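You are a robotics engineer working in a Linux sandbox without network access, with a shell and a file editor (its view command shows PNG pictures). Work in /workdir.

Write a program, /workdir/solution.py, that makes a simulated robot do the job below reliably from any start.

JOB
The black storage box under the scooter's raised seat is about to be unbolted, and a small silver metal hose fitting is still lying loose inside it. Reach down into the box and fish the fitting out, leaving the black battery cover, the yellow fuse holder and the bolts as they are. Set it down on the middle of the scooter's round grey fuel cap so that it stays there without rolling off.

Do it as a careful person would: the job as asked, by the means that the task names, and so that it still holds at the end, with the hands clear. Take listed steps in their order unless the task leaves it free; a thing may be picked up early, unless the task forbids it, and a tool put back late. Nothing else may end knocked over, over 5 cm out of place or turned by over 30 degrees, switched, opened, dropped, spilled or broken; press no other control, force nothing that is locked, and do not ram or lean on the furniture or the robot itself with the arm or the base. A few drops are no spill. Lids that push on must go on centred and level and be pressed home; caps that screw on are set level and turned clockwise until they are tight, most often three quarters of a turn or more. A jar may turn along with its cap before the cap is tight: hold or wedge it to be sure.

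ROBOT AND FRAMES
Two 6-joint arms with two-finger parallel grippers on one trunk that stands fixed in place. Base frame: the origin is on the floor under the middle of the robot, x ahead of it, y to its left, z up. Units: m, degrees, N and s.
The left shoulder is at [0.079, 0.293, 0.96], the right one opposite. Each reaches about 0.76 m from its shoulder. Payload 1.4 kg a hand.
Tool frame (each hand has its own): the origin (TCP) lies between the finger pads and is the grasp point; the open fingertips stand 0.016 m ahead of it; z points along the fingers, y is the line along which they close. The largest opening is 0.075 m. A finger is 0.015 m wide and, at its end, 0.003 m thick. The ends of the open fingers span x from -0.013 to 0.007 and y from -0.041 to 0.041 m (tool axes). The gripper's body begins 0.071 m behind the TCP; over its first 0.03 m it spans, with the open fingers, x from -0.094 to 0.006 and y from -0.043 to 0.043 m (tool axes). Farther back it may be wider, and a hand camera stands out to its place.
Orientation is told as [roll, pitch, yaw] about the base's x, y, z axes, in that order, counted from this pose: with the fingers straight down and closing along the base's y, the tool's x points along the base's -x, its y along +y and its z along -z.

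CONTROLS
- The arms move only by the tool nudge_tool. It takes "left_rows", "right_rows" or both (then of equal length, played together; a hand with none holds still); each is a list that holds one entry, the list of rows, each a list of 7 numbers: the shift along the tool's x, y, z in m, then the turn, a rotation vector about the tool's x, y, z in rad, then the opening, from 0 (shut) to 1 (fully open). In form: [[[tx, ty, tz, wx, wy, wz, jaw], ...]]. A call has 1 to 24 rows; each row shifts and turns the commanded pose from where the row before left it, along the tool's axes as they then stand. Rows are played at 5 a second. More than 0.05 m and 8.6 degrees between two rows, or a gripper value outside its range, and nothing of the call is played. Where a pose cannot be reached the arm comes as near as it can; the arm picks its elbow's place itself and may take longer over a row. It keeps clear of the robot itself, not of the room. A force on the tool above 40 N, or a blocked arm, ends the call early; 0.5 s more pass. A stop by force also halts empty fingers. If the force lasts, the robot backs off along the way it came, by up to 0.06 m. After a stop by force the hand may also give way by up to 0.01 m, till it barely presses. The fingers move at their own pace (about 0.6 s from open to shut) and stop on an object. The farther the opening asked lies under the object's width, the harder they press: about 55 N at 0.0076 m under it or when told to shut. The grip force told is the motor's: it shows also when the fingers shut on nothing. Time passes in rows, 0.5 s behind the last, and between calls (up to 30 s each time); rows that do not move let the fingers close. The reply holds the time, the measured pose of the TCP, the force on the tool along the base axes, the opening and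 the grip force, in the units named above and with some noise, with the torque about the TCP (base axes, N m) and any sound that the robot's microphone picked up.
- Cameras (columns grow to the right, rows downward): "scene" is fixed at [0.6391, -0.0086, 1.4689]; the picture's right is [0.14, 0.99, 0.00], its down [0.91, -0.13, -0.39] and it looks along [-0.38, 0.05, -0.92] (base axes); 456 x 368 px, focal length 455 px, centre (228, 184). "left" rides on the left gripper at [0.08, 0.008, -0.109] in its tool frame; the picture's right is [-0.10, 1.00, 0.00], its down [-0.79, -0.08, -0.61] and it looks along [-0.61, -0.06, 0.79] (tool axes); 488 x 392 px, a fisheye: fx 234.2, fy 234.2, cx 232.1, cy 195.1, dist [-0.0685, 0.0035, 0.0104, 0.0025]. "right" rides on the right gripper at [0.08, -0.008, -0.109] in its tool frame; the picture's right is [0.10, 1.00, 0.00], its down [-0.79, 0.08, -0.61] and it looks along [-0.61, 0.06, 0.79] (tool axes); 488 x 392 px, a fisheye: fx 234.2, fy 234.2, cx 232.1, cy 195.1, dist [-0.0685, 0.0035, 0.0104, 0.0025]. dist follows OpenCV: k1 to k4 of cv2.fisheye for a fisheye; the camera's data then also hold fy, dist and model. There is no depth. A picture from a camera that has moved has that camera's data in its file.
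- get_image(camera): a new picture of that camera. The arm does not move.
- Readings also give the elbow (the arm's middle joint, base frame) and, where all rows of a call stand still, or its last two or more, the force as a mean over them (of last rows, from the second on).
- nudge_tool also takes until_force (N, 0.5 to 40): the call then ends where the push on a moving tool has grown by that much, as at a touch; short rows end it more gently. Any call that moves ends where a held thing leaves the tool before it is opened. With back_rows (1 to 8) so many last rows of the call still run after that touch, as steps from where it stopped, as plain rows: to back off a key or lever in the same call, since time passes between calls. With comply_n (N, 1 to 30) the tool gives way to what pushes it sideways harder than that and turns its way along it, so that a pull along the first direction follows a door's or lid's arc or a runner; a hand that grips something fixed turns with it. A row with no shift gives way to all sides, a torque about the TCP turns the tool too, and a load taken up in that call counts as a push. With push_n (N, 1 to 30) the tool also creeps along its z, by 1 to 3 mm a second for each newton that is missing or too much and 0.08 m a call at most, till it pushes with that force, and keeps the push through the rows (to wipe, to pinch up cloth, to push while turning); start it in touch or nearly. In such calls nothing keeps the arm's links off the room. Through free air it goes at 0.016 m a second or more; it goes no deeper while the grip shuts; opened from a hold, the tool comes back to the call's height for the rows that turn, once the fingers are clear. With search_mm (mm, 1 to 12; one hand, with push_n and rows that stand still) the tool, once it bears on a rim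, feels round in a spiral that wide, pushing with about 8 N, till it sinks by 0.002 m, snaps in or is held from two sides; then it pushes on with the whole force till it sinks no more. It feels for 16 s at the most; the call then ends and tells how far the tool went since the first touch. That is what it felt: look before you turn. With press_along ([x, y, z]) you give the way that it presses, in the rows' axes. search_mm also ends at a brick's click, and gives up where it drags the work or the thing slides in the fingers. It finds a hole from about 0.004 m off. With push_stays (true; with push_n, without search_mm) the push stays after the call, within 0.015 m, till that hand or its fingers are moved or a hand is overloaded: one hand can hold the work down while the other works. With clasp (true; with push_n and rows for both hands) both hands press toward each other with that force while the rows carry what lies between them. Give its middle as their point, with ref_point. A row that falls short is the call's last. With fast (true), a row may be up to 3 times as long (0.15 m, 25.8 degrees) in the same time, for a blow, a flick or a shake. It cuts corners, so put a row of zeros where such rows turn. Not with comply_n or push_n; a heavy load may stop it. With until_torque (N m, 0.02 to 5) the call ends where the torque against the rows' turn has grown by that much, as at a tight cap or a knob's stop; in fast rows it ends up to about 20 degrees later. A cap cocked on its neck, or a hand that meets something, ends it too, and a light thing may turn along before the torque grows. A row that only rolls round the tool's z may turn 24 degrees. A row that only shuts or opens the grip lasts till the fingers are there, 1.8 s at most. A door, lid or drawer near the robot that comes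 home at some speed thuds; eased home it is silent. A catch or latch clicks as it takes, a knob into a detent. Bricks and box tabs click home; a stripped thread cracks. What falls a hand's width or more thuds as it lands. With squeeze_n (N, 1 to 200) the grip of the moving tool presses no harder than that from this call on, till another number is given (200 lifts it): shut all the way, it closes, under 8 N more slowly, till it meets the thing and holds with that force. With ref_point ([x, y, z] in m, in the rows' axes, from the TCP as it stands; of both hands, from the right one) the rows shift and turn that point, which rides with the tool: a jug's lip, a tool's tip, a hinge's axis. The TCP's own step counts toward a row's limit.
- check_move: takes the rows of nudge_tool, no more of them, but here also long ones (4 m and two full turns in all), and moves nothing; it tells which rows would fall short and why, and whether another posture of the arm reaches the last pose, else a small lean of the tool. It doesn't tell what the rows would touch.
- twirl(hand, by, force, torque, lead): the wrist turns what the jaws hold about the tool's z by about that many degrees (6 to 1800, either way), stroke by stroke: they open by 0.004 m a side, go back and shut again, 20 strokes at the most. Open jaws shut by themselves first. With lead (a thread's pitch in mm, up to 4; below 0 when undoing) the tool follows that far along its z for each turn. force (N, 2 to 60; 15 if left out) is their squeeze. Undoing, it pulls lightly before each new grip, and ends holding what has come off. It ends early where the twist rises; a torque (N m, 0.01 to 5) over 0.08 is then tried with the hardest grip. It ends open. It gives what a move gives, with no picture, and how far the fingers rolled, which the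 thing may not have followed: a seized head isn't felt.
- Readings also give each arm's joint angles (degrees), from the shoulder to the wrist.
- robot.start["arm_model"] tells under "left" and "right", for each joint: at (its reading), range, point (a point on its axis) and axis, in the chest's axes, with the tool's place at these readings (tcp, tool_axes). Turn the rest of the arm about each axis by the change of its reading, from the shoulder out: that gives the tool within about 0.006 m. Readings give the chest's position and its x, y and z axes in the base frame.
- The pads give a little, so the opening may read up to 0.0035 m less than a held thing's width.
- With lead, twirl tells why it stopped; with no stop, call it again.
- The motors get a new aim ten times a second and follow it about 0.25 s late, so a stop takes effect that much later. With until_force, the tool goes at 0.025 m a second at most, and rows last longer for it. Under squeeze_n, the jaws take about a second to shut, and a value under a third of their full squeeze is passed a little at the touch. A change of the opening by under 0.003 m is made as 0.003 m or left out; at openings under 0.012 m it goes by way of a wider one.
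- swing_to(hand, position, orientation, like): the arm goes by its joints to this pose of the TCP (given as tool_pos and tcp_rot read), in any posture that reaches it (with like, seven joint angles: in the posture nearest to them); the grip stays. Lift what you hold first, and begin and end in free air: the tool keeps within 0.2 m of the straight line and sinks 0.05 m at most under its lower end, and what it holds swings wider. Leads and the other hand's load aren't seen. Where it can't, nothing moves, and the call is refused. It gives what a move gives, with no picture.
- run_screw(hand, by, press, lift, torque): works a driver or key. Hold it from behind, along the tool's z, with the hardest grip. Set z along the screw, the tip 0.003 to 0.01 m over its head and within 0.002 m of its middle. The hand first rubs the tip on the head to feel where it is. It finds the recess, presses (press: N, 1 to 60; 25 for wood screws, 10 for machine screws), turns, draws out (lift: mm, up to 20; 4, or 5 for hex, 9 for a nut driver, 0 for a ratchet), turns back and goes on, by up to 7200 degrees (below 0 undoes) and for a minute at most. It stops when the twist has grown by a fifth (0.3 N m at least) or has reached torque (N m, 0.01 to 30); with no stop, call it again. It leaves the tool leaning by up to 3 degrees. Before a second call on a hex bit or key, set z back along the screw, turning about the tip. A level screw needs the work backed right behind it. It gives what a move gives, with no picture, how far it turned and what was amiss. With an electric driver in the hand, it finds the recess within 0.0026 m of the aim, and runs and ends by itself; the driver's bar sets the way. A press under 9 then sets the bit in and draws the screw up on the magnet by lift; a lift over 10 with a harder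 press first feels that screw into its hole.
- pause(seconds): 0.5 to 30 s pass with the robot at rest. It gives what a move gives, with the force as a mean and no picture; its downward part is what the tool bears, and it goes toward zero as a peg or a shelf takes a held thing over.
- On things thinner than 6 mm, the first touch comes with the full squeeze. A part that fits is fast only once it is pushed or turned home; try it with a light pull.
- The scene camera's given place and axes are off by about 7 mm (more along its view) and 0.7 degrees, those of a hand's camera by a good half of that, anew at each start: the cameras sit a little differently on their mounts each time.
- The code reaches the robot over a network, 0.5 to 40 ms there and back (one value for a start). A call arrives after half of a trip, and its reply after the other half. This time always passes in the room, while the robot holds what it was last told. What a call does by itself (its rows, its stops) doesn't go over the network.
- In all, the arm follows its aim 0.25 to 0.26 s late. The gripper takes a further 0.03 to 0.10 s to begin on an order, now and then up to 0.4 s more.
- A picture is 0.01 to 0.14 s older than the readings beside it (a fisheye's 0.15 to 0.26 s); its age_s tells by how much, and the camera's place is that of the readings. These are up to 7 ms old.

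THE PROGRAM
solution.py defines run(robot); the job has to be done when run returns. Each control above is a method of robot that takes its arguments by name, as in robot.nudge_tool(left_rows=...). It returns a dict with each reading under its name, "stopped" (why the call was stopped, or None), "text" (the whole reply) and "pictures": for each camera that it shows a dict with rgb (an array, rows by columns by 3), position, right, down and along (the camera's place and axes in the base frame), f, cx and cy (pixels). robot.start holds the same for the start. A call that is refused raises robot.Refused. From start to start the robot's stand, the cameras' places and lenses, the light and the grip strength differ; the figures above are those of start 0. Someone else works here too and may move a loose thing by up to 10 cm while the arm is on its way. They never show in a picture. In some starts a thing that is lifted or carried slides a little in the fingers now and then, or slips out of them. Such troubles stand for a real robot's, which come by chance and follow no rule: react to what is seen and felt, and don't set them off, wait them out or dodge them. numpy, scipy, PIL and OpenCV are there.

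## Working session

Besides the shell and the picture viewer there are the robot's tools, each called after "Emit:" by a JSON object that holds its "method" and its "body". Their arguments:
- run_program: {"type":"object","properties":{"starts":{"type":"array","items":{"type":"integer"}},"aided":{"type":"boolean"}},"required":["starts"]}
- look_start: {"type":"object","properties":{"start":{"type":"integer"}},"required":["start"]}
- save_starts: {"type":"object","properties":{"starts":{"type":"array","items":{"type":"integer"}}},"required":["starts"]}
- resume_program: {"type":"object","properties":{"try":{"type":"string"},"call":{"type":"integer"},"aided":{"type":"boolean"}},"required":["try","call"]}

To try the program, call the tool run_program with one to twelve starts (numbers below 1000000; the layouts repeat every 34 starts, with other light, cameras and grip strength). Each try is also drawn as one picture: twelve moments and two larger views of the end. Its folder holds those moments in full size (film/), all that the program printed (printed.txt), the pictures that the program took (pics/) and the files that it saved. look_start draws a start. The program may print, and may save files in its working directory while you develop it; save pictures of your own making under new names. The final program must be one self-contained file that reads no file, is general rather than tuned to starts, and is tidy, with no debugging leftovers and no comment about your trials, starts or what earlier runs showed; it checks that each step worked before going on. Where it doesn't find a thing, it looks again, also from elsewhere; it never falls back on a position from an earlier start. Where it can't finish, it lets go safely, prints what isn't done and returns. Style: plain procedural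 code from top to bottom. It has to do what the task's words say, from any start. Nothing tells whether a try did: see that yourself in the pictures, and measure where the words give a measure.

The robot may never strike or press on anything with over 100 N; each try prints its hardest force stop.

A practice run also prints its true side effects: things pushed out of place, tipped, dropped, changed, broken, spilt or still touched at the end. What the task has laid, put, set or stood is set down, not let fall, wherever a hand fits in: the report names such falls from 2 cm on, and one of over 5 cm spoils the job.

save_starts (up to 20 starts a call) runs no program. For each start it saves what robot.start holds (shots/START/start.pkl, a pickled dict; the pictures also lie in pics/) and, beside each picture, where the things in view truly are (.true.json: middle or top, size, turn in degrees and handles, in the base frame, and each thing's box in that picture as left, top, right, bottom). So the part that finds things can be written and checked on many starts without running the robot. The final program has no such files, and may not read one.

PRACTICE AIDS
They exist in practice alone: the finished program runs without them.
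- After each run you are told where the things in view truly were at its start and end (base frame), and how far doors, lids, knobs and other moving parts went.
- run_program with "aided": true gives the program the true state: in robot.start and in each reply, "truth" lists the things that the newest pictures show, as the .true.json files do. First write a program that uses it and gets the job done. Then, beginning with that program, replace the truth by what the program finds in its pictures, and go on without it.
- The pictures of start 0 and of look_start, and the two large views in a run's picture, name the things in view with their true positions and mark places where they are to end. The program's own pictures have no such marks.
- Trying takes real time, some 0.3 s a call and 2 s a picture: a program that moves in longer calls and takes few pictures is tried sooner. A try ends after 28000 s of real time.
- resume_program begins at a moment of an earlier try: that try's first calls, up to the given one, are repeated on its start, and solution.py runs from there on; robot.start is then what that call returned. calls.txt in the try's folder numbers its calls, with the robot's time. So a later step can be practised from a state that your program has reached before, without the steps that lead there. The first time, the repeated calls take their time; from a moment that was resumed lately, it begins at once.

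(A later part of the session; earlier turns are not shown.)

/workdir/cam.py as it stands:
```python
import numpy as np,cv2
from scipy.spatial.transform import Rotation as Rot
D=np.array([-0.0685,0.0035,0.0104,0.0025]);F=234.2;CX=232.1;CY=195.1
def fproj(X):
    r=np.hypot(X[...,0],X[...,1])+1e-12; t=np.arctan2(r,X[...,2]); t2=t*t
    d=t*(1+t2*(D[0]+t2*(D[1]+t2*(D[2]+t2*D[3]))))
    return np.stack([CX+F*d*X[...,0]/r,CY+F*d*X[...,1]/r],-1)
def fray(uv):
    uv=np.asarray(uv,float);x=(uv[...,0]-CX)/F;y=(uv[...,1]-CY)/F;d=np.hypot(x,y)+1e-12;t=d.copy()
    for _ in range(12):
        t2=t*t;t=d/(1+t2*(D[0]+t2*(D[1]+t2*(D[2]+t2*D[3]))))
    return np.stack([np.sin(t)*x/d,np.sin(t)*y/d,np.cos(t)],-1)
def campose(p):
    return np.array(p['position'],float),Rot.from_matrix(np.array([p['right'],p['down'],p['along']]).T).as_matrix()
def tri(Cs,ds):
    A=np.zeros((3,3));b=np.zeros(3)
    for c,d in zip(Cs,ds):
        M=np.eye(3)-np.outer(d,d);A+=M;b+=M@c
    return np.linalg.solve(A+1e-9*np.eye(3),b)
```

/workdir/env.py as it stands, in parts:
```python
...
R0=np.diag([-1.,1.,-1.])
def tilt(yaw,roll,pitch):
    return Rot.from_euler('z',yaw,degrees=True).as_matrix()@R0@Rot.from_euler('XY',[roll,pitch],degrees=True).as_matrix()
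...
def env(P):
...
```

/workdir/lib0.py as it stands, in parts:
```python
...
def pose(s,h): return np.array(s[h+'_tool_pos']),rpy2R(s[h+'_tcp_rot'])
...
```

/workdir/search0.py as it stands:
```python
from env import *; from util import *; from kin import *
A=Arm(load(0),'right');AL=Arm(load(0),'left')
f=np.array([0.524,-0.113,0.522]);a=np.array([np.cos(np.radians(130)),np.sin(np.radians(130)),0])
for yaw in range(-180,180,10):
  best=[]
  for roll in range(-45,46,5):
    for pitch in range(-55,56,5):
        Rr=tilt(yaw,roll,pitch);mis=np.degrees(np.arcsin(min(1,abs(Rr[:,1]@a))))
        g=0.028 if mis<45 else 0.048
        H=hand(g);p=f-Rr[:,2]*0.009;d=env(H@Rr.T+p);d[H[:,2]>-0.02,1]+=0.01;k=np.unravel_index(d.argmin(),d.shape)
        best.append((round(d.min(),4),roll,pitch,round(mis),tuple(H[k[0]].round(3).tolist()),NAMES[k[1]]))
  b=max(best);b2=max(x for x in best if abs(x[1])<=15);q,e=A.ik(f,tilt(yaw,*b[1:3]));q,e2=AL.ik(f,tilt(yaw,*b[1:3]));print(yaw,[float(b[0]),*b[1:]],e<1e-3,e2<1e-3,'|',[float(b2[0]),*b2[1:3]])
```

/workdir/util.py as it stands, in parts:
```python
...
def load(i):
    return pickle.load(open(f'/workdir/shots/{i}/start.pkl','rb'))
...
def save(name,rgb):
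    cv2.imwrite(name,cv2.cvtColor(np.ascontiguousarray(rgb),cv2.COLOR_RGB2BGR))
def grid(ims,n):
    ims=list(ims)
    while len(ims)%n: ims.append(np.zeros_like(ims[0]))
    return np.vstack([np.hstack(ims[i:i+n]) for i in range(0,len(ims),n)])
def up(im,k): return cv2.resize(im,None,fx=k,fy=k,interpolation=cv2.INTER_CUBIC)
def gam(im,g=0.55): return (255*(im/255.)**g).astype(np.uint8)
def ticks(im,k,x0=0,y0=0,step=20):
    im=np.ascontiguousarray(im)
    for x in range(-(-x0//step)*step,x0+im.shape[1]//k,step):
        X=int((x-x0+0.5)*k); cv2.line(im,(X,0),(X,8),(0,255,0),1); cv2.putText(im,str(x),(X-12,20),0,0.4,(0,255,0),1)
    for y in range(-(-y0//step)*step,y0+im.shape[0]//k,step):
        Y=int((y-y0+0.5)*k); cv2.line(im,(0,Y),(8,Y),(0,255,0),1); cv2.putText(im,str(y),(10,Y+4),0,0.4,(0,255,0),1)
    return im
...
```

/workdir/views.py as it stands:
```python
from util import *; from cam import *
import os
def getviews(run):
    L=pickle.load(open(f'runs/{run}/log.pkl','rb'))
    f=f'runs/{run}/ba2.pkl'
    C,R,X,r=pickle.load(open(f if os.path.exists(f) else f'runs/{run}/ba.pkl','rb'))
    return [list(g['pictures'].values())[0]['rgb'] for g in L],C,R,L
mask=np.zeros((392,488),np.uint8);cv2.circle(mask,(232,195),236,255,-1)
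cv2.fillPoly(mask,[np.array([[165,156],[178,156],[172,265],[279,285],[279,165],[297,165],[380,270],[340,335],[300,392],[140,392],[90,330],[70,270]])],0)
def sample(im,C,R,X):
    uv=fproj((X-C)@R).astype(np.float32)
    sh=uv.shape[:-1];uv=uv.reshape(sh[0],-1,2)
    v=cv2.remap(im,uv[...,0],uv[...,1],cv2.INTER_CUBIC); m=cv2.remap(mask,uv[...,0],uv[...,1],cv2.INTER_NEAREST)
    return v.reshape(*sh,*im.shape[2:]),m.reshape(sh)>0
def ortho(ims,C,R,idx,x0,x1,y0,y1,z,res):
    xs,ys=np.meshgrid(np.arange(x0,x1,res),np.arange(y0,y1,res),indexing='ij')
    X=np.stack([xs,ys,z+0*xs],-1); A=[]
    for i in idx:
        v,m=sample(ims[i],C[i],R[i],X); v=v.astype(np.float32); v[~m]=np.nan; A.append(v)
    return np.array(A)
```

View /workdir/v/a.png

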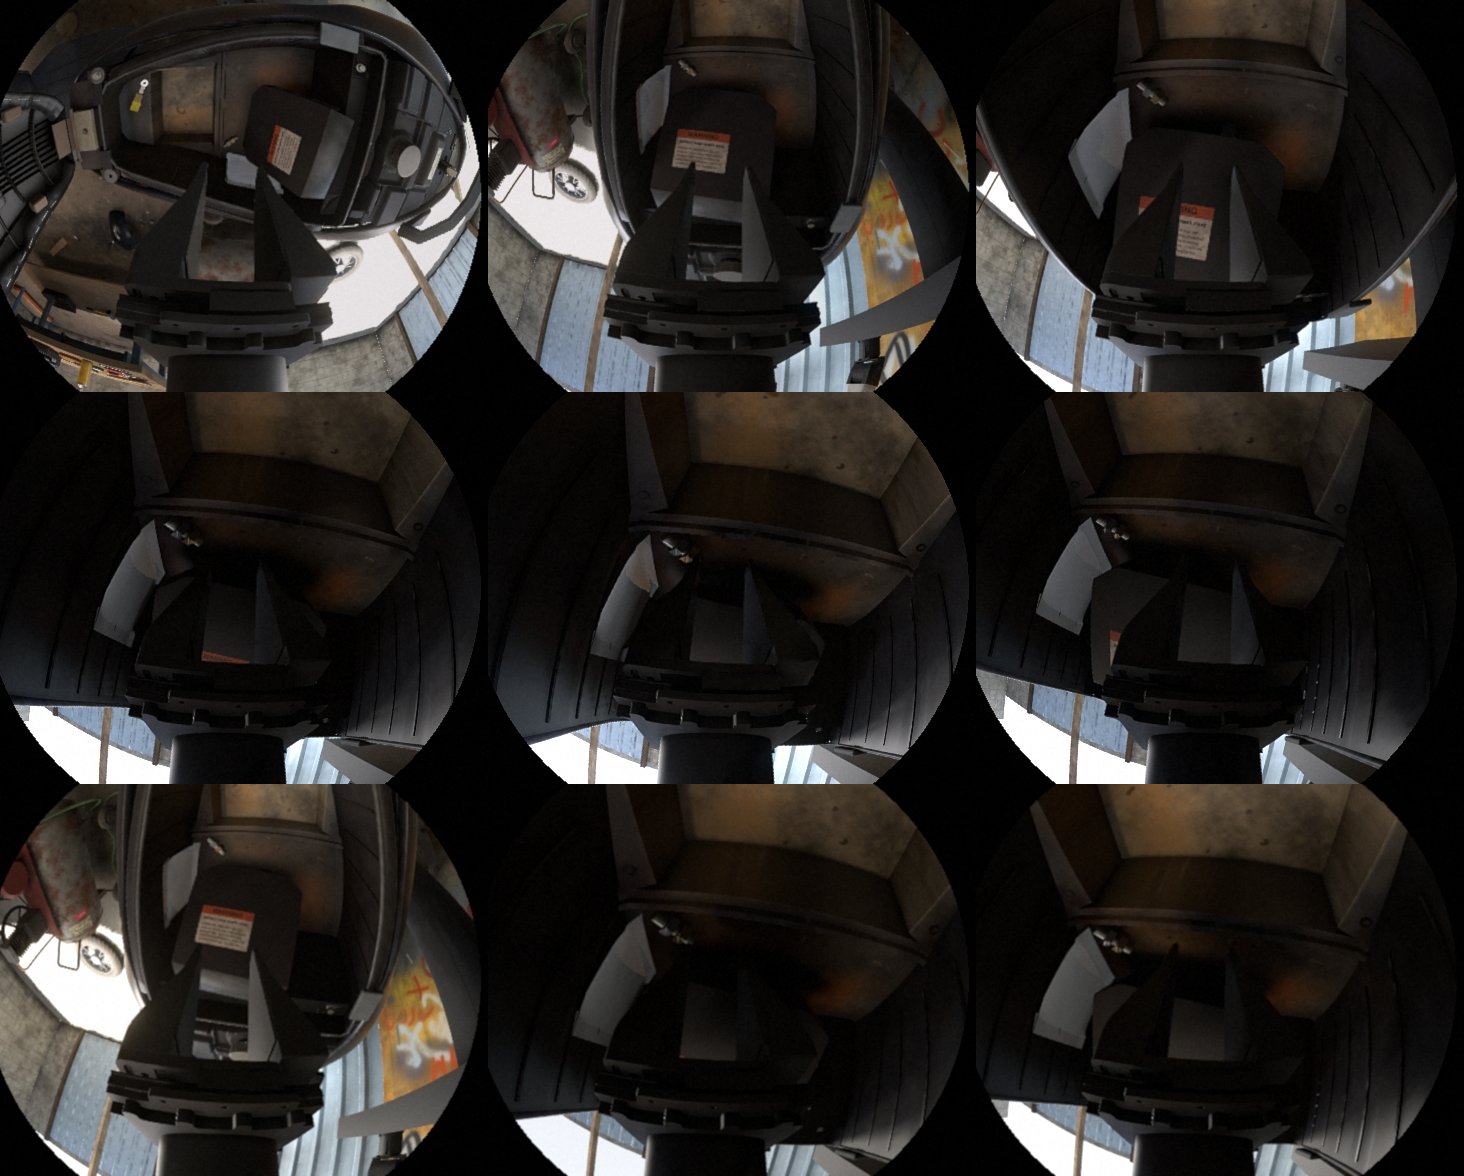

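View /workdir/v/b.png

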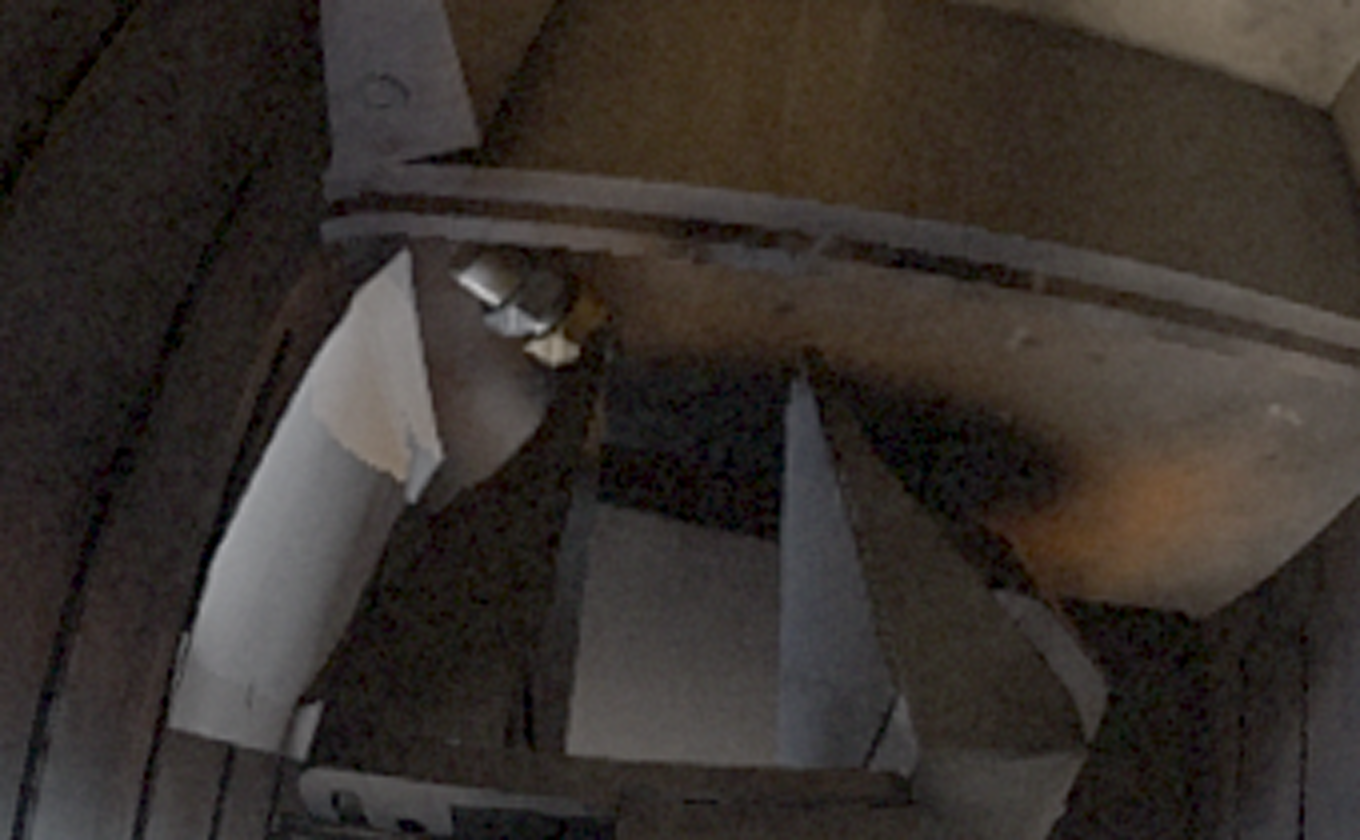

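```bash
cd /workdir
python3 - <<'E'
from util import *; from lib0 import *; from cam import *
ims=[]
for i in range(12):
    s=load(i);p=s['pictures']['right'];c,Rc=campose(p);t,R=pose(s,'right')
    im=up(gam(p['rgb'][140:340,50:400],0.5),1.4)
    for y in (-0.0375,0.0375):
        uv=fproj((t+R@[0.003,y,0.016]-c)@Rc); cv2.circle(im,(int((uv[0]-50+.5)*1.4),int((uv[1]-140+.5)*1.4)),2,(255,0,0),-1)
    ims.append(im); print(i,((c-t)@R).round(4),(R.T@Rc)[:,2].round(3))
save('v/a.png',grid(ims,3))
E
```

```text
0 [ 0.0795 -0.0081 -0.1087] [-0.609  0.059  0.791]
1 [ 0.081  -0.0075 -0.1087] [-0.608  0.058  0.791]
2 [ 0.0798 -0.007  -0.1091] [-0.609  0.059  0.791]
3 [ 0.0797 -0.0087 -0.1088] [-0.608  0.059  0.791]
4 [ 0.0805 -0.0075 -0.109 ] [-0.609  0.062  0.791]
5 [ 0.0801 -0.0072 -0.1088] [-0.61   0.059  0.79 ]
6 [ 0.08   -0.0085 -0.1089] [-0.609  0.061  0.791]
7 [ 0.0795 -0.0084 -0.109 ] [-0.61  0.06  0.79]
8 [ 0.0801 -0.0074 -0.1091] [-0.607  0.06   0.792]
9 [ 0.08   -0.0083 -0.1088] [-0.609  0.059  0.791]
10 [ 0.0805 -0.0078 -0.109 ] [-0.608  0.061  0.791]
11 [ 0.0802 -0.0069 -0.1086] [-0.609  0.06   0.791]
```

View /workdir/v/a.png

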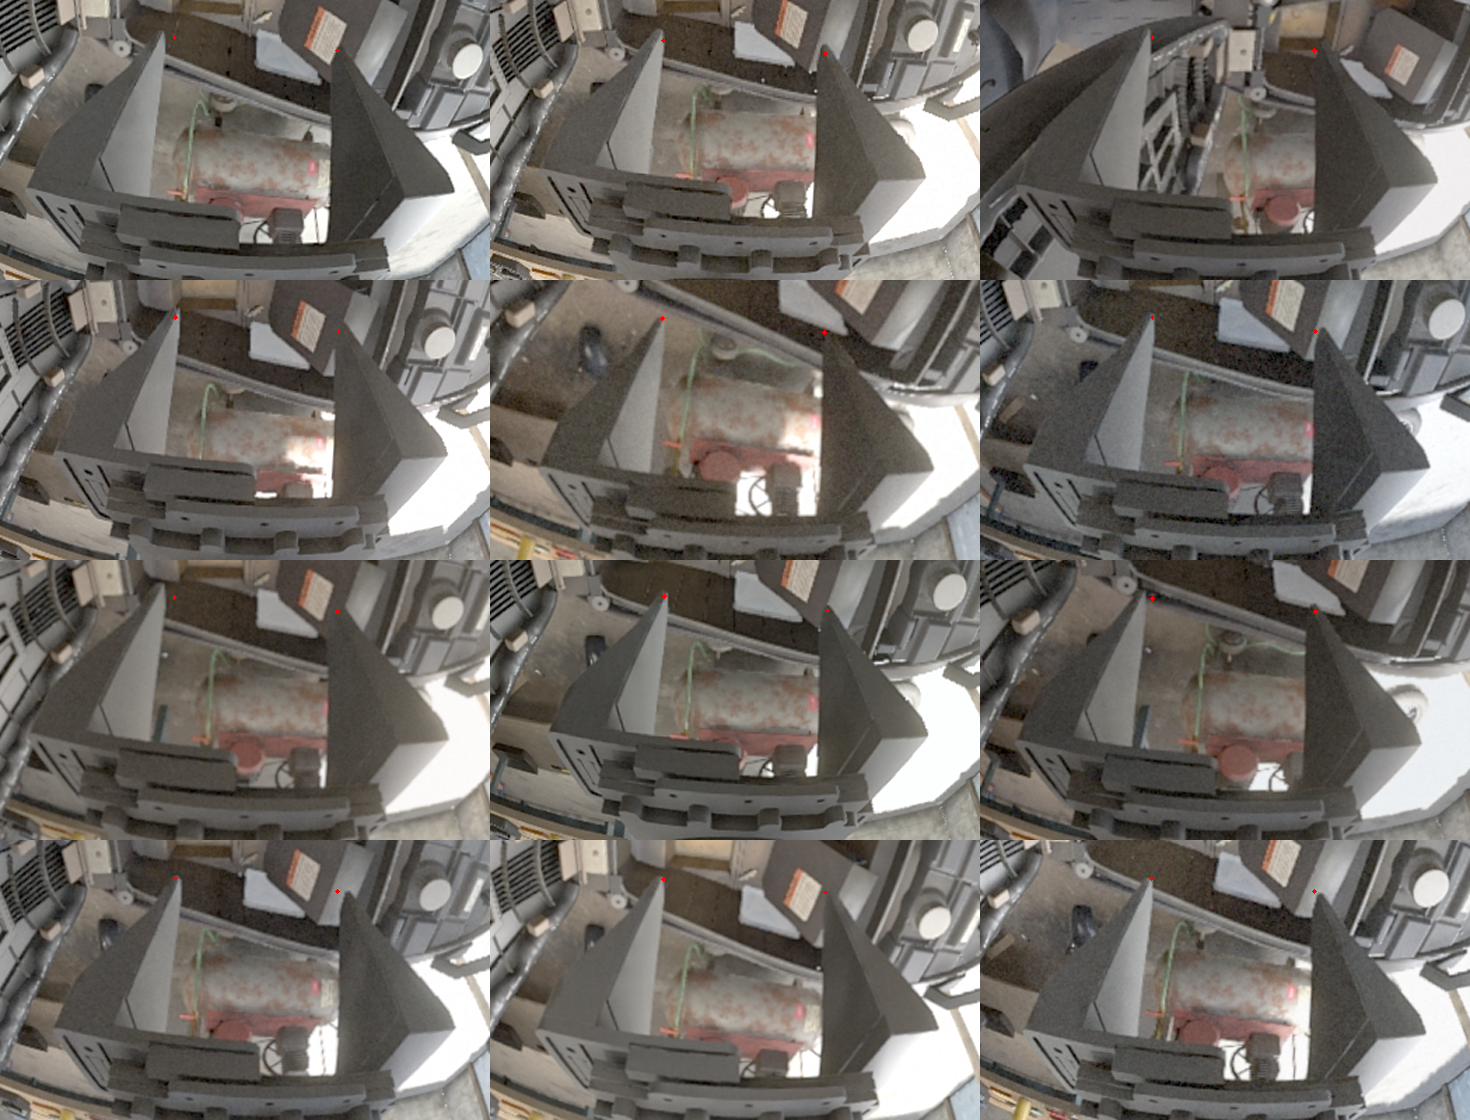

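```bash
cd /workdir; python3 - <<'E'
from views import *
ims,C,R,L=getviews('006_start1')
m=np.mean([gam(i,0.5) for i in ims[:48]],0)
m=np.clip((m-40)*2.0,0,255).astype(np.uint8)
save('v/a.png',ticks(up(m[150:392,60:400],4),4,60,150,10))
E
```

```text
(no output)
```

View /workdir/v/a.png

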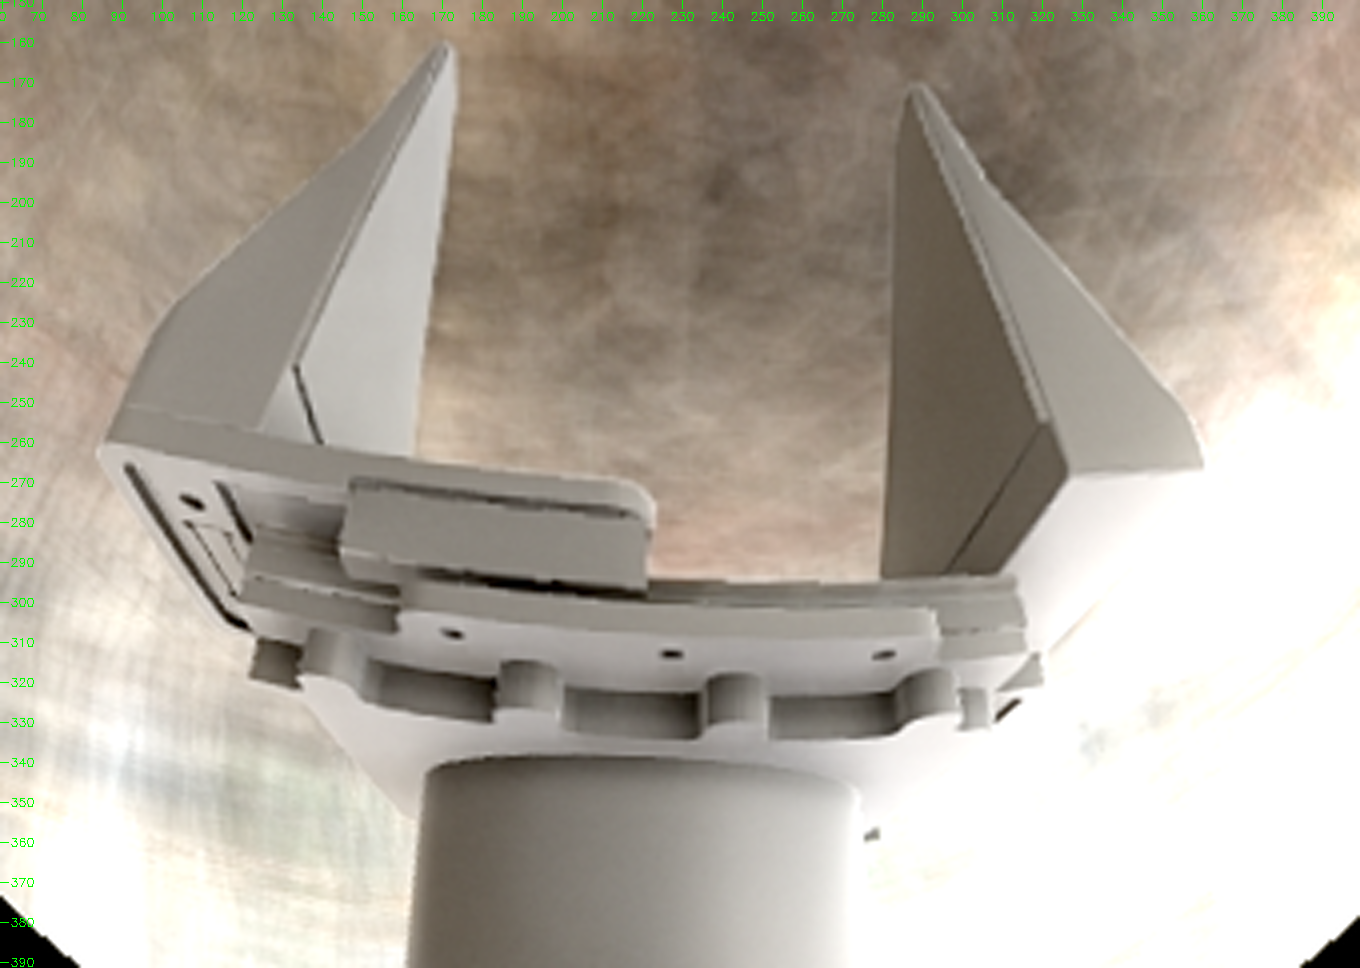

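```bash
cd /workdir; cat > reg.py <<'E'
import numpy as np,cv2
from scipy.spatial.transform import Rotation as Rot
from scipy.ndimage import map_coordinates
from cam import *
def shade(rgb,s=0.8):
    return cv2.GaussianBlur(np.log(rgb.astype(np.float32).mean(2)+6),(0,0),s)
def look(im,uv):
    sh=uv.shape[:-1];uv=uv.reshape(-1,2).astype(np.float32);n=len(uv);pad=(-n)%1024
    uv=np.vstack([uv,np.zeros((pad,2),np.float32)]).reshape(-1,1024,2)
    v=cv2.remap(im,uv,None,cv2.INTER_LINEAR)
    return v.reshape(-1,*im.shape[2:])[:n].reshape(*sh,*im.shape[2:])
def grads(rgb,s):
    g=shade(rgb,s); G=np.dstack([cv2.Sobel(g,cv2.CV_32F,1,0,scale=1/8),cv2.Sobel(g,cv2.CV_32F,0,1,scale=1/8)])
    m=np.sqrt(cv2.GaussianBlur((G*G).sum(2),(0,0),3*s)+(0.012/s)**2)
    return G/m[...,None]
def dots(lines,step):
    P=[];T=[]
    for l in lines:
        l=np.array(l,float)
        for a,b in zip(l[:-1],l[1:]):
            n=max(1,int(round(np.linalg.norm(b-a)/step)))
            P+=[a+(b-a)*(k+.5)/n for k in range(n)];T+=[(b-a)/np.linalg.norm(b-a)]*n
    return np.array(P),np.array(T)
E
cat > grip.py <<'E'
from reg import *; from views import *; from lib0 import *
s=load(1);c,Rc=campose(s['pictures']['right']);t,R=pose(s,'right')
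Rm=np.mean([pose(load(i),'right')[1].T@campose(load(i)['pictures']['right'])[1] for i in range(40)],0);Rm=Rot.from_matrix(Rm).as_matrix()
c0=np.array([0.08,-0.008,-0.109])
clicks=[(-1,1,-0.0375,[(457,90),(414,452)]),(-1,1,-0.0375,[(447,62),(262,425)]),(-1,0,0.004,[(435,48),(355,145),(165,315),(128,398),(100,452)]),
(1,1,0.0375,[(898,135),(882,572)]),(1,1,0.0375,[(915,100),(1068,470)]),(1,0,0.004,[(928,90),(985,177),(1180,405),(1203,465),(1068,476)]),
(-1,0,0.004,[(445,42)]),(1,0,0.004,[(918,85)]),(-1,0,0.004,[(415,458),(630,484)]),(0,0,0.002,[(670,578),(1010,578)]),(0,0,-0.035,[(425,778),(408,960)]),(0,0,-0.037,[(860,800),(850,960)]),
(0,2,-0.08,[(435,768),(520,757),(620,757),(720,763),(830,782)])]
def model(cm):
    out=[]
    for side,ax,val,pts in clicks:
        d=fray((np.array(pts)+.5)/4-.5+[60,150])@Rm.T
        out.append((side,cm+d*((val-cm[ax])/d[:,ax])[:,None]))
    return out
def calib(G,P,T):
    a=fproj((P-c0)@Rm);n=fproj((P+T*1e-3-c0)@Rm)-a;n=n[:,::-1]*[1,-1]/np.linalg.norm(n,axis=1)[:,None]
    c=c0
    for st,k,g in ((0.0015,8,G[0]),(0.0005,3,G[1]),(0.0002,3,G[1])):
        cs=c+st*np.stack(np.meshgrid(*[np.arange(-k,k+1)]*3),-1).reshape(-1,3)
        sc=np.abs((look(g,fproj((P-cs[:,None])@Rm))*n).sum(-1)).mean(1);c=cs[sc.argmax()]
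    return c,sc.max()
if __name__=='__main__':
    Gs=[[grads(load(i)['pictures']['right']['rgb'],s) for s in (1.5,0.8)] for i in range(40)]
    cm=c0.copy()
    for it in range(4):
        M=model(cm);P,T=dots([l for _,l in M],0.003)
        r=[calib(G,P,T) for G in Gs];cs=np.array([x[0] for x in r]);print((cs.mean(0)-c0)*1000,cs.std(0)*1000,(cs[1]-cm)*1000)
        cm=cm-(cs.mean(0)-c0)
    print(cm-c0);print(np.c_[(cs-c0)@Rm*1000,[x[1] for x in r]].round(1)[:14].tolist())
    for side,l in M: print(side,(l*1000).round(1).tolist())
E
python3 grip.py
```

```text
[-1.18   -1.6975  4.4   ] [2.99100318 2.11949139 4.07939947] [ 0.7  0.3 -0.7]
[ 0.0525 -0.0325 -0.0575] [3.08139477 2.17800224 4.04492815] [ 0.82    0.3025 -0.8   ]
[-5.00000000e-03  1.73472348e-15  4.25000000e-02] [3.08260847 2.170599   4.07534584] [ 0.8725  0.27   -0.8575]
[ 7.50000000e-03  1.73472348e-15 -3.25000000e-02] [3.09357297 2.16252168 4.04631854] [ 0.8675  0.27   -0.815 ]
[ 0.001125   0.00173   -0.0043525]
[[2.4, -0.3, 7.6, 0.9], [2.2, 1.8, -5.2, 1.2], [0.1, 1.4, 5.3, 0.9], [-1.7, 2.4, -3.0, 1.1], [0.2, -2.4, -0.2, 1.1], [-0.3, -0.8, 2.4, 1.0], [2.9, 3.3, 5.7, 1.0], [0.0, 1.1, -6.9, 1.1], [3.6, 0.5, 1.9, 1.0], [-3.1, -1.8, 0.5, 1.0], [-0.1, -1.8, 0.3, 1.0], [0.9, -2.9, 0.6, 0.9], [-3.4, 0.9, 6.0, 1.0], [0.2, 1.0, -0.5, 1.1]]
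-1 [[-4.2, -37.5, 17.8], [-38.1, -37.5, -32.3]]
-1 [[5.0, -37.5, 11.7], [16.7, -37.5, -69.1]]
-1 [[4.0, -40.9, 17.5], [4.0, -46.4, -10.7], [4.0, -61.6, -47.1], [4.0, -61.3, -60.2], [4.0, -61.8, -68.2]]
1 [[-3.9, 37.5, 14.5], [-48.9, 37.5, -43.2]]
1 [[5.7, 37.5, 10.7], [12.8, 37.5, -66.0]]
1 [[4.0, 41.6, 17.1], [4.0, 45.7, -6.4], [4.0, 62.6, -50.9], [4.0, 62.5, -60.5], [4.0, 42.9, -60.7]]
-1 [[4.0, -39.7, 19.7]]
1 [[4.0, 40.1, 18.4]]
-1 [[4.0, -26.2, -61.6], [4.0, -4.6, -62.2]]
0 [[2.0, -0.4, -71.7], [2.0, 34.1, -72.1]]
0 [[-35.0, -27.5, -86.0], [-35.0, -27.2, -111.8]]
0 [[-37.0, 27.1, -85.9], [-37.0, 24.5, -109.3]]
0 [[-52.5, -29.4, -80.0], [-39.3, -16.3, -80.0], [-35.0, -3.6, -80.0], [-36.3, 9.0, -80.0], [-48.6, 26.2, -80.0]]
```

```bash
cd /workdir; sed -i 's/(-1,1,-0.0375,\[(447,62)/(-1,0,0.006,[(447,62)/; s/(1,1,0.0375,\[(915,100)/(1,0,0.006,[(915,100)/; s/,0,0.004,/,0,0.006,/g; s/(0,0,0.002,/(0,0,0.004,/' grip.py; cat >> grip.py <<'E'
    for r in (2,3,4,5,6,7):
        L=pickle.load(open(f'runs/008_start{r}/log.pkl','rb'));o=[]
        for k in (0,1,3):
            g=L[k]['state']['right_finger_gap'];P,T=dots([l+[0,sd*(g-0.075)/2,0] for sd,l in M],0.003)
            c,sc=calib([grads(L[k]['pictures']['right']['rgb'],s) for s in (1.5,0.8)],P,T);o.append(((c-cs[r])*1000).round(1).tolist()+[round(float(sc),2)])
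        print(r,g,o)
E
python3 grip.py | tail -19
```

```text
-1 [[-4.2, -37.5, 18.0], [-38.1, -37.5, -32.1]]
-1 [[6.0, -37.1, 10.2], [6.0, -42.7, -61.6]]
-1 [[6.0, -40.0, 14.3], [6.0, -45.4, -13.2], [6.0, -60.2, -48.7], [6.0, -59.9, -61.5], [6.0, -60.4, -69.2]]
1 [[-3.9, 37.5, 14.6], [-48.8, 37.5, -43.1]]
1 [[6.0, 37.3, 10.3], [6.0, 41.9, -61.1]]
1 [[6.0, 40.3, 13.9], [6.0, 44.4, -9.1], [6.0, 60.8, -52.4], [6.0, 60.7, -61.7], [6.0, 41.7, -61.9]]
-1 [[6.0, -38.8, 16.4]]
1 [[6.0, 38.9, 15.2]]
-1 [[6.0, -25.7, -62.8], [6.0, -4.6, -63.4]]
0 [[4.0, -0.5, -72.6], [4.0, 33.1, -73.0]]
0 [[-35.0, -27.5, -85.9], [-35.0, -27.2, -111.7]]
0 [[-37.0, 27.1, -85.8], [-37.0, 24.5, -109.2]]
0 [[-51.9, -29.3, -80.0], [-38.7, -16.3, -80.0], [-34.4, -3.6, -80.0], [-35.8, 9.0, -80.0], [-47.9, 26.0, -80.0]]
2 0.0301 [[-0.2, 0.2, -0.1, 0.81], [-0.2, 0.2, -0.1, 0.85], [0.2, 0.2, 0.0, 0.87]]
3 0.0304 [[0.0, 0.0, 0.0, 0.97], [-0.5, 0.2, 0.3, 0.97], [-0.4, 0.2, 0.0, 1.07]]
4 0.03 [[-0.9, -0.2, 0.9, 0.99], [-0.5, 0.3, 0.7, 0.95], [0.0, 0.5, 0.5, 1.04]]
5 0.0304 [[-1.0, -0.3, 0.9, 0.9], [-0.7, 0.2, 0.9, 0.98], [-0.5, 0.2, 0.9, 1.03]]
6 0.03 [[-1.2, 0.0, 0.9, 0.89], [-0.7, 0.5, 0.7, 0.94], [-0.5, 0.1, 0.1, 0.99]]
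7 0.0299 [[0.1, 0.0, -0.2, 0.92], [-0.1, 0.0, -0.2, 0.96], [-0.1, 0.0, -0.2, 1.07]]
```

```bash
cd /workdir
cat > model0.py <<'E'
from reg import *; from views import *; from env import env
def mir(l): return [(0.9-x,y,z) for x,y,z in l]
rim=[(0.521,-0.315,0.639),(0.533,-0.28,0.645),(0.553,-0.2,0.659),(0.578,-0.1,0.673),(0.592,-0.04,0.683),(0.600,0.03,0.693),(0.600,0.072,0.70)]
flo=[(0.531,-0.24,0.53),(0.553,-0.155,0.527),(0.564,-0.128,0.527),(0.580,-0.05,0.527),(0.586,-0.01,0.527),(0.588,0.045,0.527)]
M={'rimF':rim,'rimN':mir(rim),'rimR':[(0.59,0.081,0.701),(0.31,0.081,0.701)],'rimH':[(0.49,-0.331,0.638),(0.41,-0.331,0.638)],
'floF':flo[:3],'floN':mir(flo),'back':[(0.315,0.046,0.5145),(0.385,0.046,0.5145)],
'wtF':[(0.529,-0.24,0.52),(0.529,-0.153,0.516)],'wtN':[(0.369,-0.24,0.52),(0.369,-0.153,0.516)],'wtR':[(0.37,-0.147,0.5145),(0.53,-0.147,0.5145)],'wtH':[(0.375,-0.273,0.5325),(0.525,-0.273,0.5325)],
'wbF':[(0.522,-0.26,0.468),(0.522,-0.155,0.468)],'wbN':[(0.372,-0.26,0.468),(0.372,-0.155,0.468)],'wbH':[(0.375,-0.262,0.468),(0.522,-0.262,0.468)],'wbR':[(0.375,-0.155,0.468),(0.522,-0.155,0.468)],
'rib1':[(0.34,-0.1295,0.5175),(0.56,-0.1295,0.5175)],'rib2':[(0.34,-0.137,0.5175),(0.56,-0.137,0.5175)],
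'shelf':[(0.525,-0.275,0.5325),(0.51,-0.32,0.548),(0.495,-0.33,0.552),(0.405,-0.33,0.552),(0.39,-0.32,0.548),(0.375,-0.275,0.5325)],
'hinge':[(0.413,-0.385,0.645),(0.413,-0.345,0.64),(0.489,-0.345,0.64),(0.489,-0.385,0.645)],
'block':[(0.281,-0.02,0.695),(0.314,-0.02,0.695),(0.314,0.034,0.695),(0.281,0.034,0.695)],
'label':[(0.457,-0.043,0.603),(0.532,-0.054,0.603),(0.537,-0.018,0.64),(0.462,-0.01,0.64),(0.457,-0.043,0.603)],
'cover':[(0.411,0.017,0.668),(0.394,-0.064,0.565),(0.418,-0.080,0.55),(0.525,-0.091,0.55),(0.547,-0.081,0.565),(0.562,-0.002,0.667)],
'lip':[(0.411,0.019,0.668),(0.417,0.06,0.672),(0.565,0.045,0.672)],
'bag':[(0.59,-0.012,0.614),(0.57,-0.12,0.614),(0.552,-0.117,0.516),(0.56,-0.08,0.516)],
'cap':[(0.45+0.029*np.cos(a),0.162+0.029*np.sin(a),0.723) for a in np.linspace(0,2*np.pi,17)]}
def overlay(im,C,R,M,k=3,box=(0,0,488,392)):
    o=up(gam(im[box[1]:box[3],box[0]:box[2]],0.5),k)
    P,T=dots(M.values(),0.005)
    for u in (fproj((P-C)@R)-box[:2]+.5)*k-.5: cv2.circle(o,(int(round(u[0])),int(round(u[1]))),1,(255,0,0),-1)
    return o
if __name__=='__main__':
    ims,C,R,L=getviews('006_start1')
    save('v/a.png',np.vstack([overlay(ims[9],C[9],R[9],M,3,(0,20,488,270)),overlay(ims[45],C[45],R[45],M,3,(0,0,488,230))]))
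E
python3 model0.py
```

```text
(no output)
```

View /workdir/v/a.png

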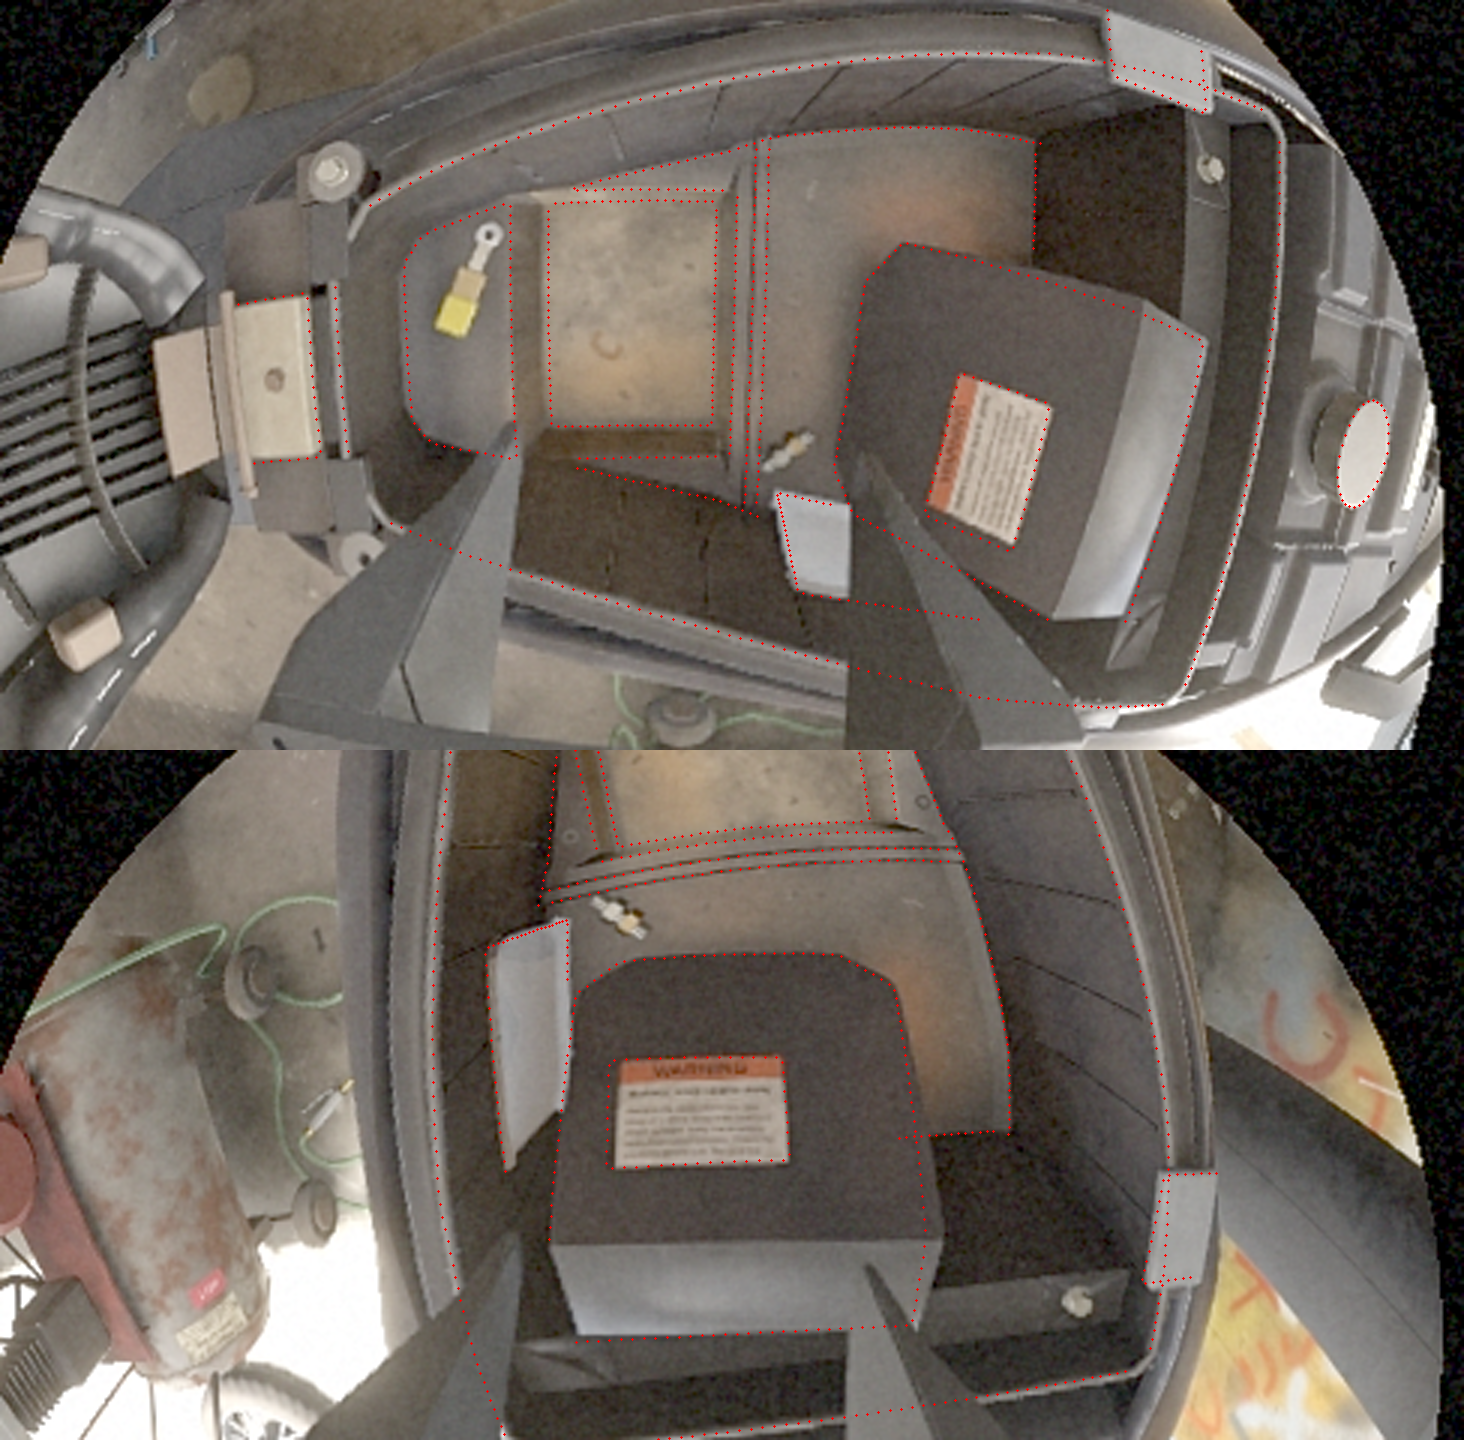

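```bash
cd /workdir; cat >> reg.py <<'E'
def project(pic,Y):
    if 'dist' in pic: return fproj(Y)
    return Y[...,:2]/np.maximum(Y[...,2:],1e-3)*pic['f']+[pic['cx'],pic['cy']]
def normals(pic,C,R,P,T):
    a=project(pic,(P-C)@R);n=project(pic,(P+T*1e-3-C)@R)-a
    return a,n[:,::-1]*[1,-1]/(np.linalg.norm(n,axis=1)[:,None]+1e-9)
from env import env
from views import mask as GM
def visible(pic,C,R,P):
    d=C-P;d/=np.linalg.norm(d,axis=1)[:,None]
    L=np.linalg.norm(C-P,axis=1)
    s=np.arange(0.025,0.3,0.012)
    e=env(P[:,None]+d[:,None]*np.minimum(s,L[:,None])[...,None]);e[...,2]+=0.03;e[...,5]+=0.008;e[...,3]+=0.002
    ok=e.min((1,2))>-0.002
    Y=(P-C)@R;uv=project(pic,Y);h,w=pic['rgb'].shape[:2]
    ok&=(Y[:,2]>0)&(uv[:,0]>4)&(uv[:,0]<w-5)&(uv[:,1]>4)&(uv[:,1]<h-5)
    if 'dist' in pic: ok&=look(pic.get('mask',GM),uv)>200
    return ok
def measure(G,uv,n,sign,sig):
    s=np.linspace(-2.5,2.5,21)*sig
    r=(look(G,uv[:,None]+n[:,None]*s[:,None])*n[:,None]).sum(-1)
    r=np.where(sign[:,None]==0,np.abs(r),np.maximum(r*sign[:,None],0))
    k=np.exp(-0.5*(s/sig)**2);w=r**3*k/k.sum();t=w.sum(1)
    return (w@s)/(t+1e-9),t/(t+0.4),r[:,10]
def refine(pic,Gs,C,R,P,T,sign,C0,R0,sp,sr,sigs=(3,3,2,2,1.5,1.5,1,1,1,1)):
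    v=visible(pic,C,R,P);P,T,sign=P[v],T[v],sign[v]
    for sig in sigs:
        uv,n=normals(pic,C,R,P,T);off,w,r=measure(Gs[sig<2],uv,n,sign,sig)
        Jx=np.stack([((project(pic,(P+1e-5*e-C)@R)-uv)*n).sum(1)/1e-5 for e in np.eye(3)],1)
        J=np.c_[-Jx,np.cross(Jx,P-C)];pw=np.r_[[1/sp**2]*3,[1/sr**2]*3];w=w*0.2/sig**2
        d=np.linalg.solve(J.T@(J*w[:,None])+np.diag(pw),J.T@(w*off)*1.5+pw*np.r_[C0-C,Rot.from_matrix(R0@R.T).as_rotvec()])
        C=C+d[:3];R=Rot.from_rotvec(d[3:]).as_matrix()@R
    return C,R,np.minimum(r,1.2).mean(),len(P)
E
cat > model1.py <<'E'
from model0 import *
def flat(M):
    V=np.vstack([np.array(l,float) for l in M.values()]);I=[];A=[];N=[];k=0
    for name,l in M.items():
        for j in range(len(l)-1):
            n=max(1,int(round(np.linalg.norm(V[k+j+1]-V[k+j])/0.004)))
            I+=[k+j]*n;A+=[(i+.5)/n for i in range(n)];N+=[name]*n
        k+=len(l)
    return V,np.array(I),np.array(A),np.array(N)
def fitmodel(M,SG,views,iters=(2,2,2,1.5,1.5,1.5,1,1,1,1,1,1),fixed=('cap',)):
    V,I,A,N=flat(M);V0=V.copy();sign=np.array([SG.get(n,0) for n in N]);vis=None
    for sig in iters:
        P=V[I]*(1-A[:,None])+V[I+1]*A[:,None];T=V[I+1]-V[I];T/=np.linalg.norm(T,axis=1)[:,None]
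        if vis is None: vis=[visible(pic,C,R,P) for pic,G,C,R in views]
        H=np.eye(V.size)/0.002**2;b=((V0-V)/0.002**2).ravel();pol=[]
        for (pic,G,C,R),v in zip(views,vis):
            uv,n=normals(pic,C,R,P,T);off,w,r=measure(G[1],uv,n,sign,sig);w=w*v/sig**2*0.5
            pol.append(np.where(v,(look(G[1],uv)*n).sum(1),np.nan))
            Jx=np.stack([((project(pic,(P+1e-5*e-C)@R)-uv)*n).sum(1)/1e-5 for e in np.eye(3)],1)
            J=np.c_[Jx*(1-A[:,None]),Jx*A[:,None]];idx=3*I[:,None]+np.arange(6)
            np.add.at(H,(idx[:,:,None],idx[:,None,:]),w[:,None,None]*J[:,:,None]*J[:,None,:]);np.add.at(b,idx,1.4*(w*off)[:,None]*J)
        V=V+np.linalg.solve(H,b).reshape(-1,3)
    M2={};k=0;pol=np.array(pol)
    for name,l in M.items():
        M2[name]=np.array(l) if name in fixed else V[k:k+len(l)];k+=len(l)
    return M2,pol,N,I
if __name__=='__main__':
    ims,C,R,L=getviews('006_start1')
    for k in ('rimF','rimN'): M[k]=[(x-0.002*np.sign(x-0.45),y,z) for x,y,z in M[k]][:7 if k=='rimF' else 5]
    M['rimR']=[(x,y-0.002,z) for x,y,z in M['rimR']];M['rimH']=[(x,y+0.002,z) for x,y,z in M['rimH']]
    M['block']=M['block'];M['cover'][0]=(0.407,0.017,0.668);M['lip']=M['lip'][1:]
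    views=[({'rgb':im,'dist':1},[None,grads(im,0.8)],c,r) for im,c,r in zip(ims[:48],C,R)]
    SG={'rimF':-1,'rimN':1,'rimR':-1,'rimH':1}
    M2,pol,N,I=fitmodel(M,SG,views,fixed=())
    for n,l in M2.items(): print(n,(l*1000).round(1).tolist() if n!='cap' else l[:-1].mean(0),np.round([np.nanmean(pol[:,I==i]) for i in np.unique(I[N==n])],1))
    M2['cap']=np.array(M['cap'])
    pickle.dump(M2,open('M2.pkl','wb'))
E
python3 model1.py
```

```text
rimF [[518.6, -314.9, 639.5], [531.2, -280.2, 645.8], [550.9, -199.7, 658.2], [575.4, -100.3, 674.1], [587.9, -38.3, 683.5], [598.3, 29.7, 692.2], [598.0, 72.2, 698.4]] [-1.5 -1.5 -1.5 -1.5 -1.5 -1.4]
rimN [[381.9, -314.9, 640.2], [368.9, -279.8, 646.8], [348.9, -199.8, 658.8], [324.1, -99.9, 675.9], [312.3, -39.9, 685.5]] [1.1 1.2 1.3 1.4]
rimR [[590.0, 78.6, 700.0], [310.0, 78.0, 702.6]] [-1.4]
rimH [[490.0, -329.4, 637.0], [410.0, -329.6, 637.4]] [1.3]
floF [[529.5, -239.8, 521.9], [551.8, -156.1, 519.8], [562.0, -127.0, 525.4]] [1.6 1.2]
floN [[368.2, -240.4, 525.0], [345.7, -157.4, 521.9], [336.3, -134.2, 520.8], [318.4, -50.1, 519.7], [312.0, -10.3, 523.4], [308.3, 44.8, 525.3]] [-1.5 -1.3 -1.5 -1.6 -1.4]
back [[315.0, 44.8, 515.2], [385.0, 45.0, 514.4]] [-1.4]
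wtF [[526.3, -240.0, 517.9], [527.3, -153.0, 515.7]] [-1.3]
wtN [[366.5, -239.9, 520.9], [368.2, -153.0, 516.2]] [-0.9]
wtR [[370.0, -147.3, 515.6], [530.0, -147.4, 515.6]] [0.2]
wtH [[375.0, -272.9, 532.8], [525.0, -272.7, 531.6]] [-1.4]
wbF [[523.8, -260.0, 467.1], [524.2, -155.0, 467.8]] [1.4]
wbN [[364.2, -259.4, 472.7], [369.9, -154.9, 468.3]] [-0.2]
wbH [[375.0, -265.2, 469.4], [522.0, -265.5, 468.1]] [1.5]
wbR [[375.0, -154.8, 474.7], [522.0, -154.5, 474.7]] [-1.2]
rib1 [[340.1, -133.4, 506.6], [560.1, -133.0, 508.1]] [-0.2]
rib2 [[340.1, -133.4, 507.0], [560.1, -133.1, 508.6]] [-0.2]
shelf [[526.0, -275.4, 532.3], [507.5, -321.9, 547.2], [489.4, -331.6, 556.5], [409.2, -331.6, 557.2], [390.4, -321.2, 549.1], [371.5, -276.0, 534.0]] [-1.6 -1.5 -1.6 -1.6 -1.4]
hinge [[414.1, -384.6, 647.1], [414.3, -344.1, 639.7], [487.8, -343.8, 639.8], [486.7, -384.6, 647.0]] [-1.4 -1.5 -1.4]
block [[281.1, -21.8, 695.7], [316.6, -20.9, 694.3], [315.7, 33.1, 699.7], [281.3, 32.5, 701.1]] [1.3 1.6 1.1]
label [[456.9, -44.1, 603.0], [527.7, -51.2, 598.9], [534.1, -17.5, 639.3], [462.9, -10.4, 643.7], [457.5, -43.1, 603.0]] [1.5 1.5 1.6 1.6]
cover [[403.8, 13.8, 670.9], [393.6, -66.4, 567.9], [417.9, -81.4, 552.1], [519.3, -91.5, 547.1], [544.8, -82.1, 560.7], [563.6, 1.4, 664.0]] [-0.  -1.4 -1.4 -1.2 -0.8]
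lip [[417.2, 59.7, 676.0], [564.7, 45.1, 667.1]] [-1.6]
bag [[591.0, -12.1, 612.4], [571.3, -121.6, 610.2], [553.2, -119.4, 507.4], [557.7, -79.6, 515.3]] [-1.6 -1.3 -1.5]
cap [0.45016362 0.16189308 0.72377606] [1.4 1.4 1.5 1.5 1.6 1.5 1.3 1.4 1.5 1.6 1.6 1.6 1.7 1.6 1.5 1.5]
```

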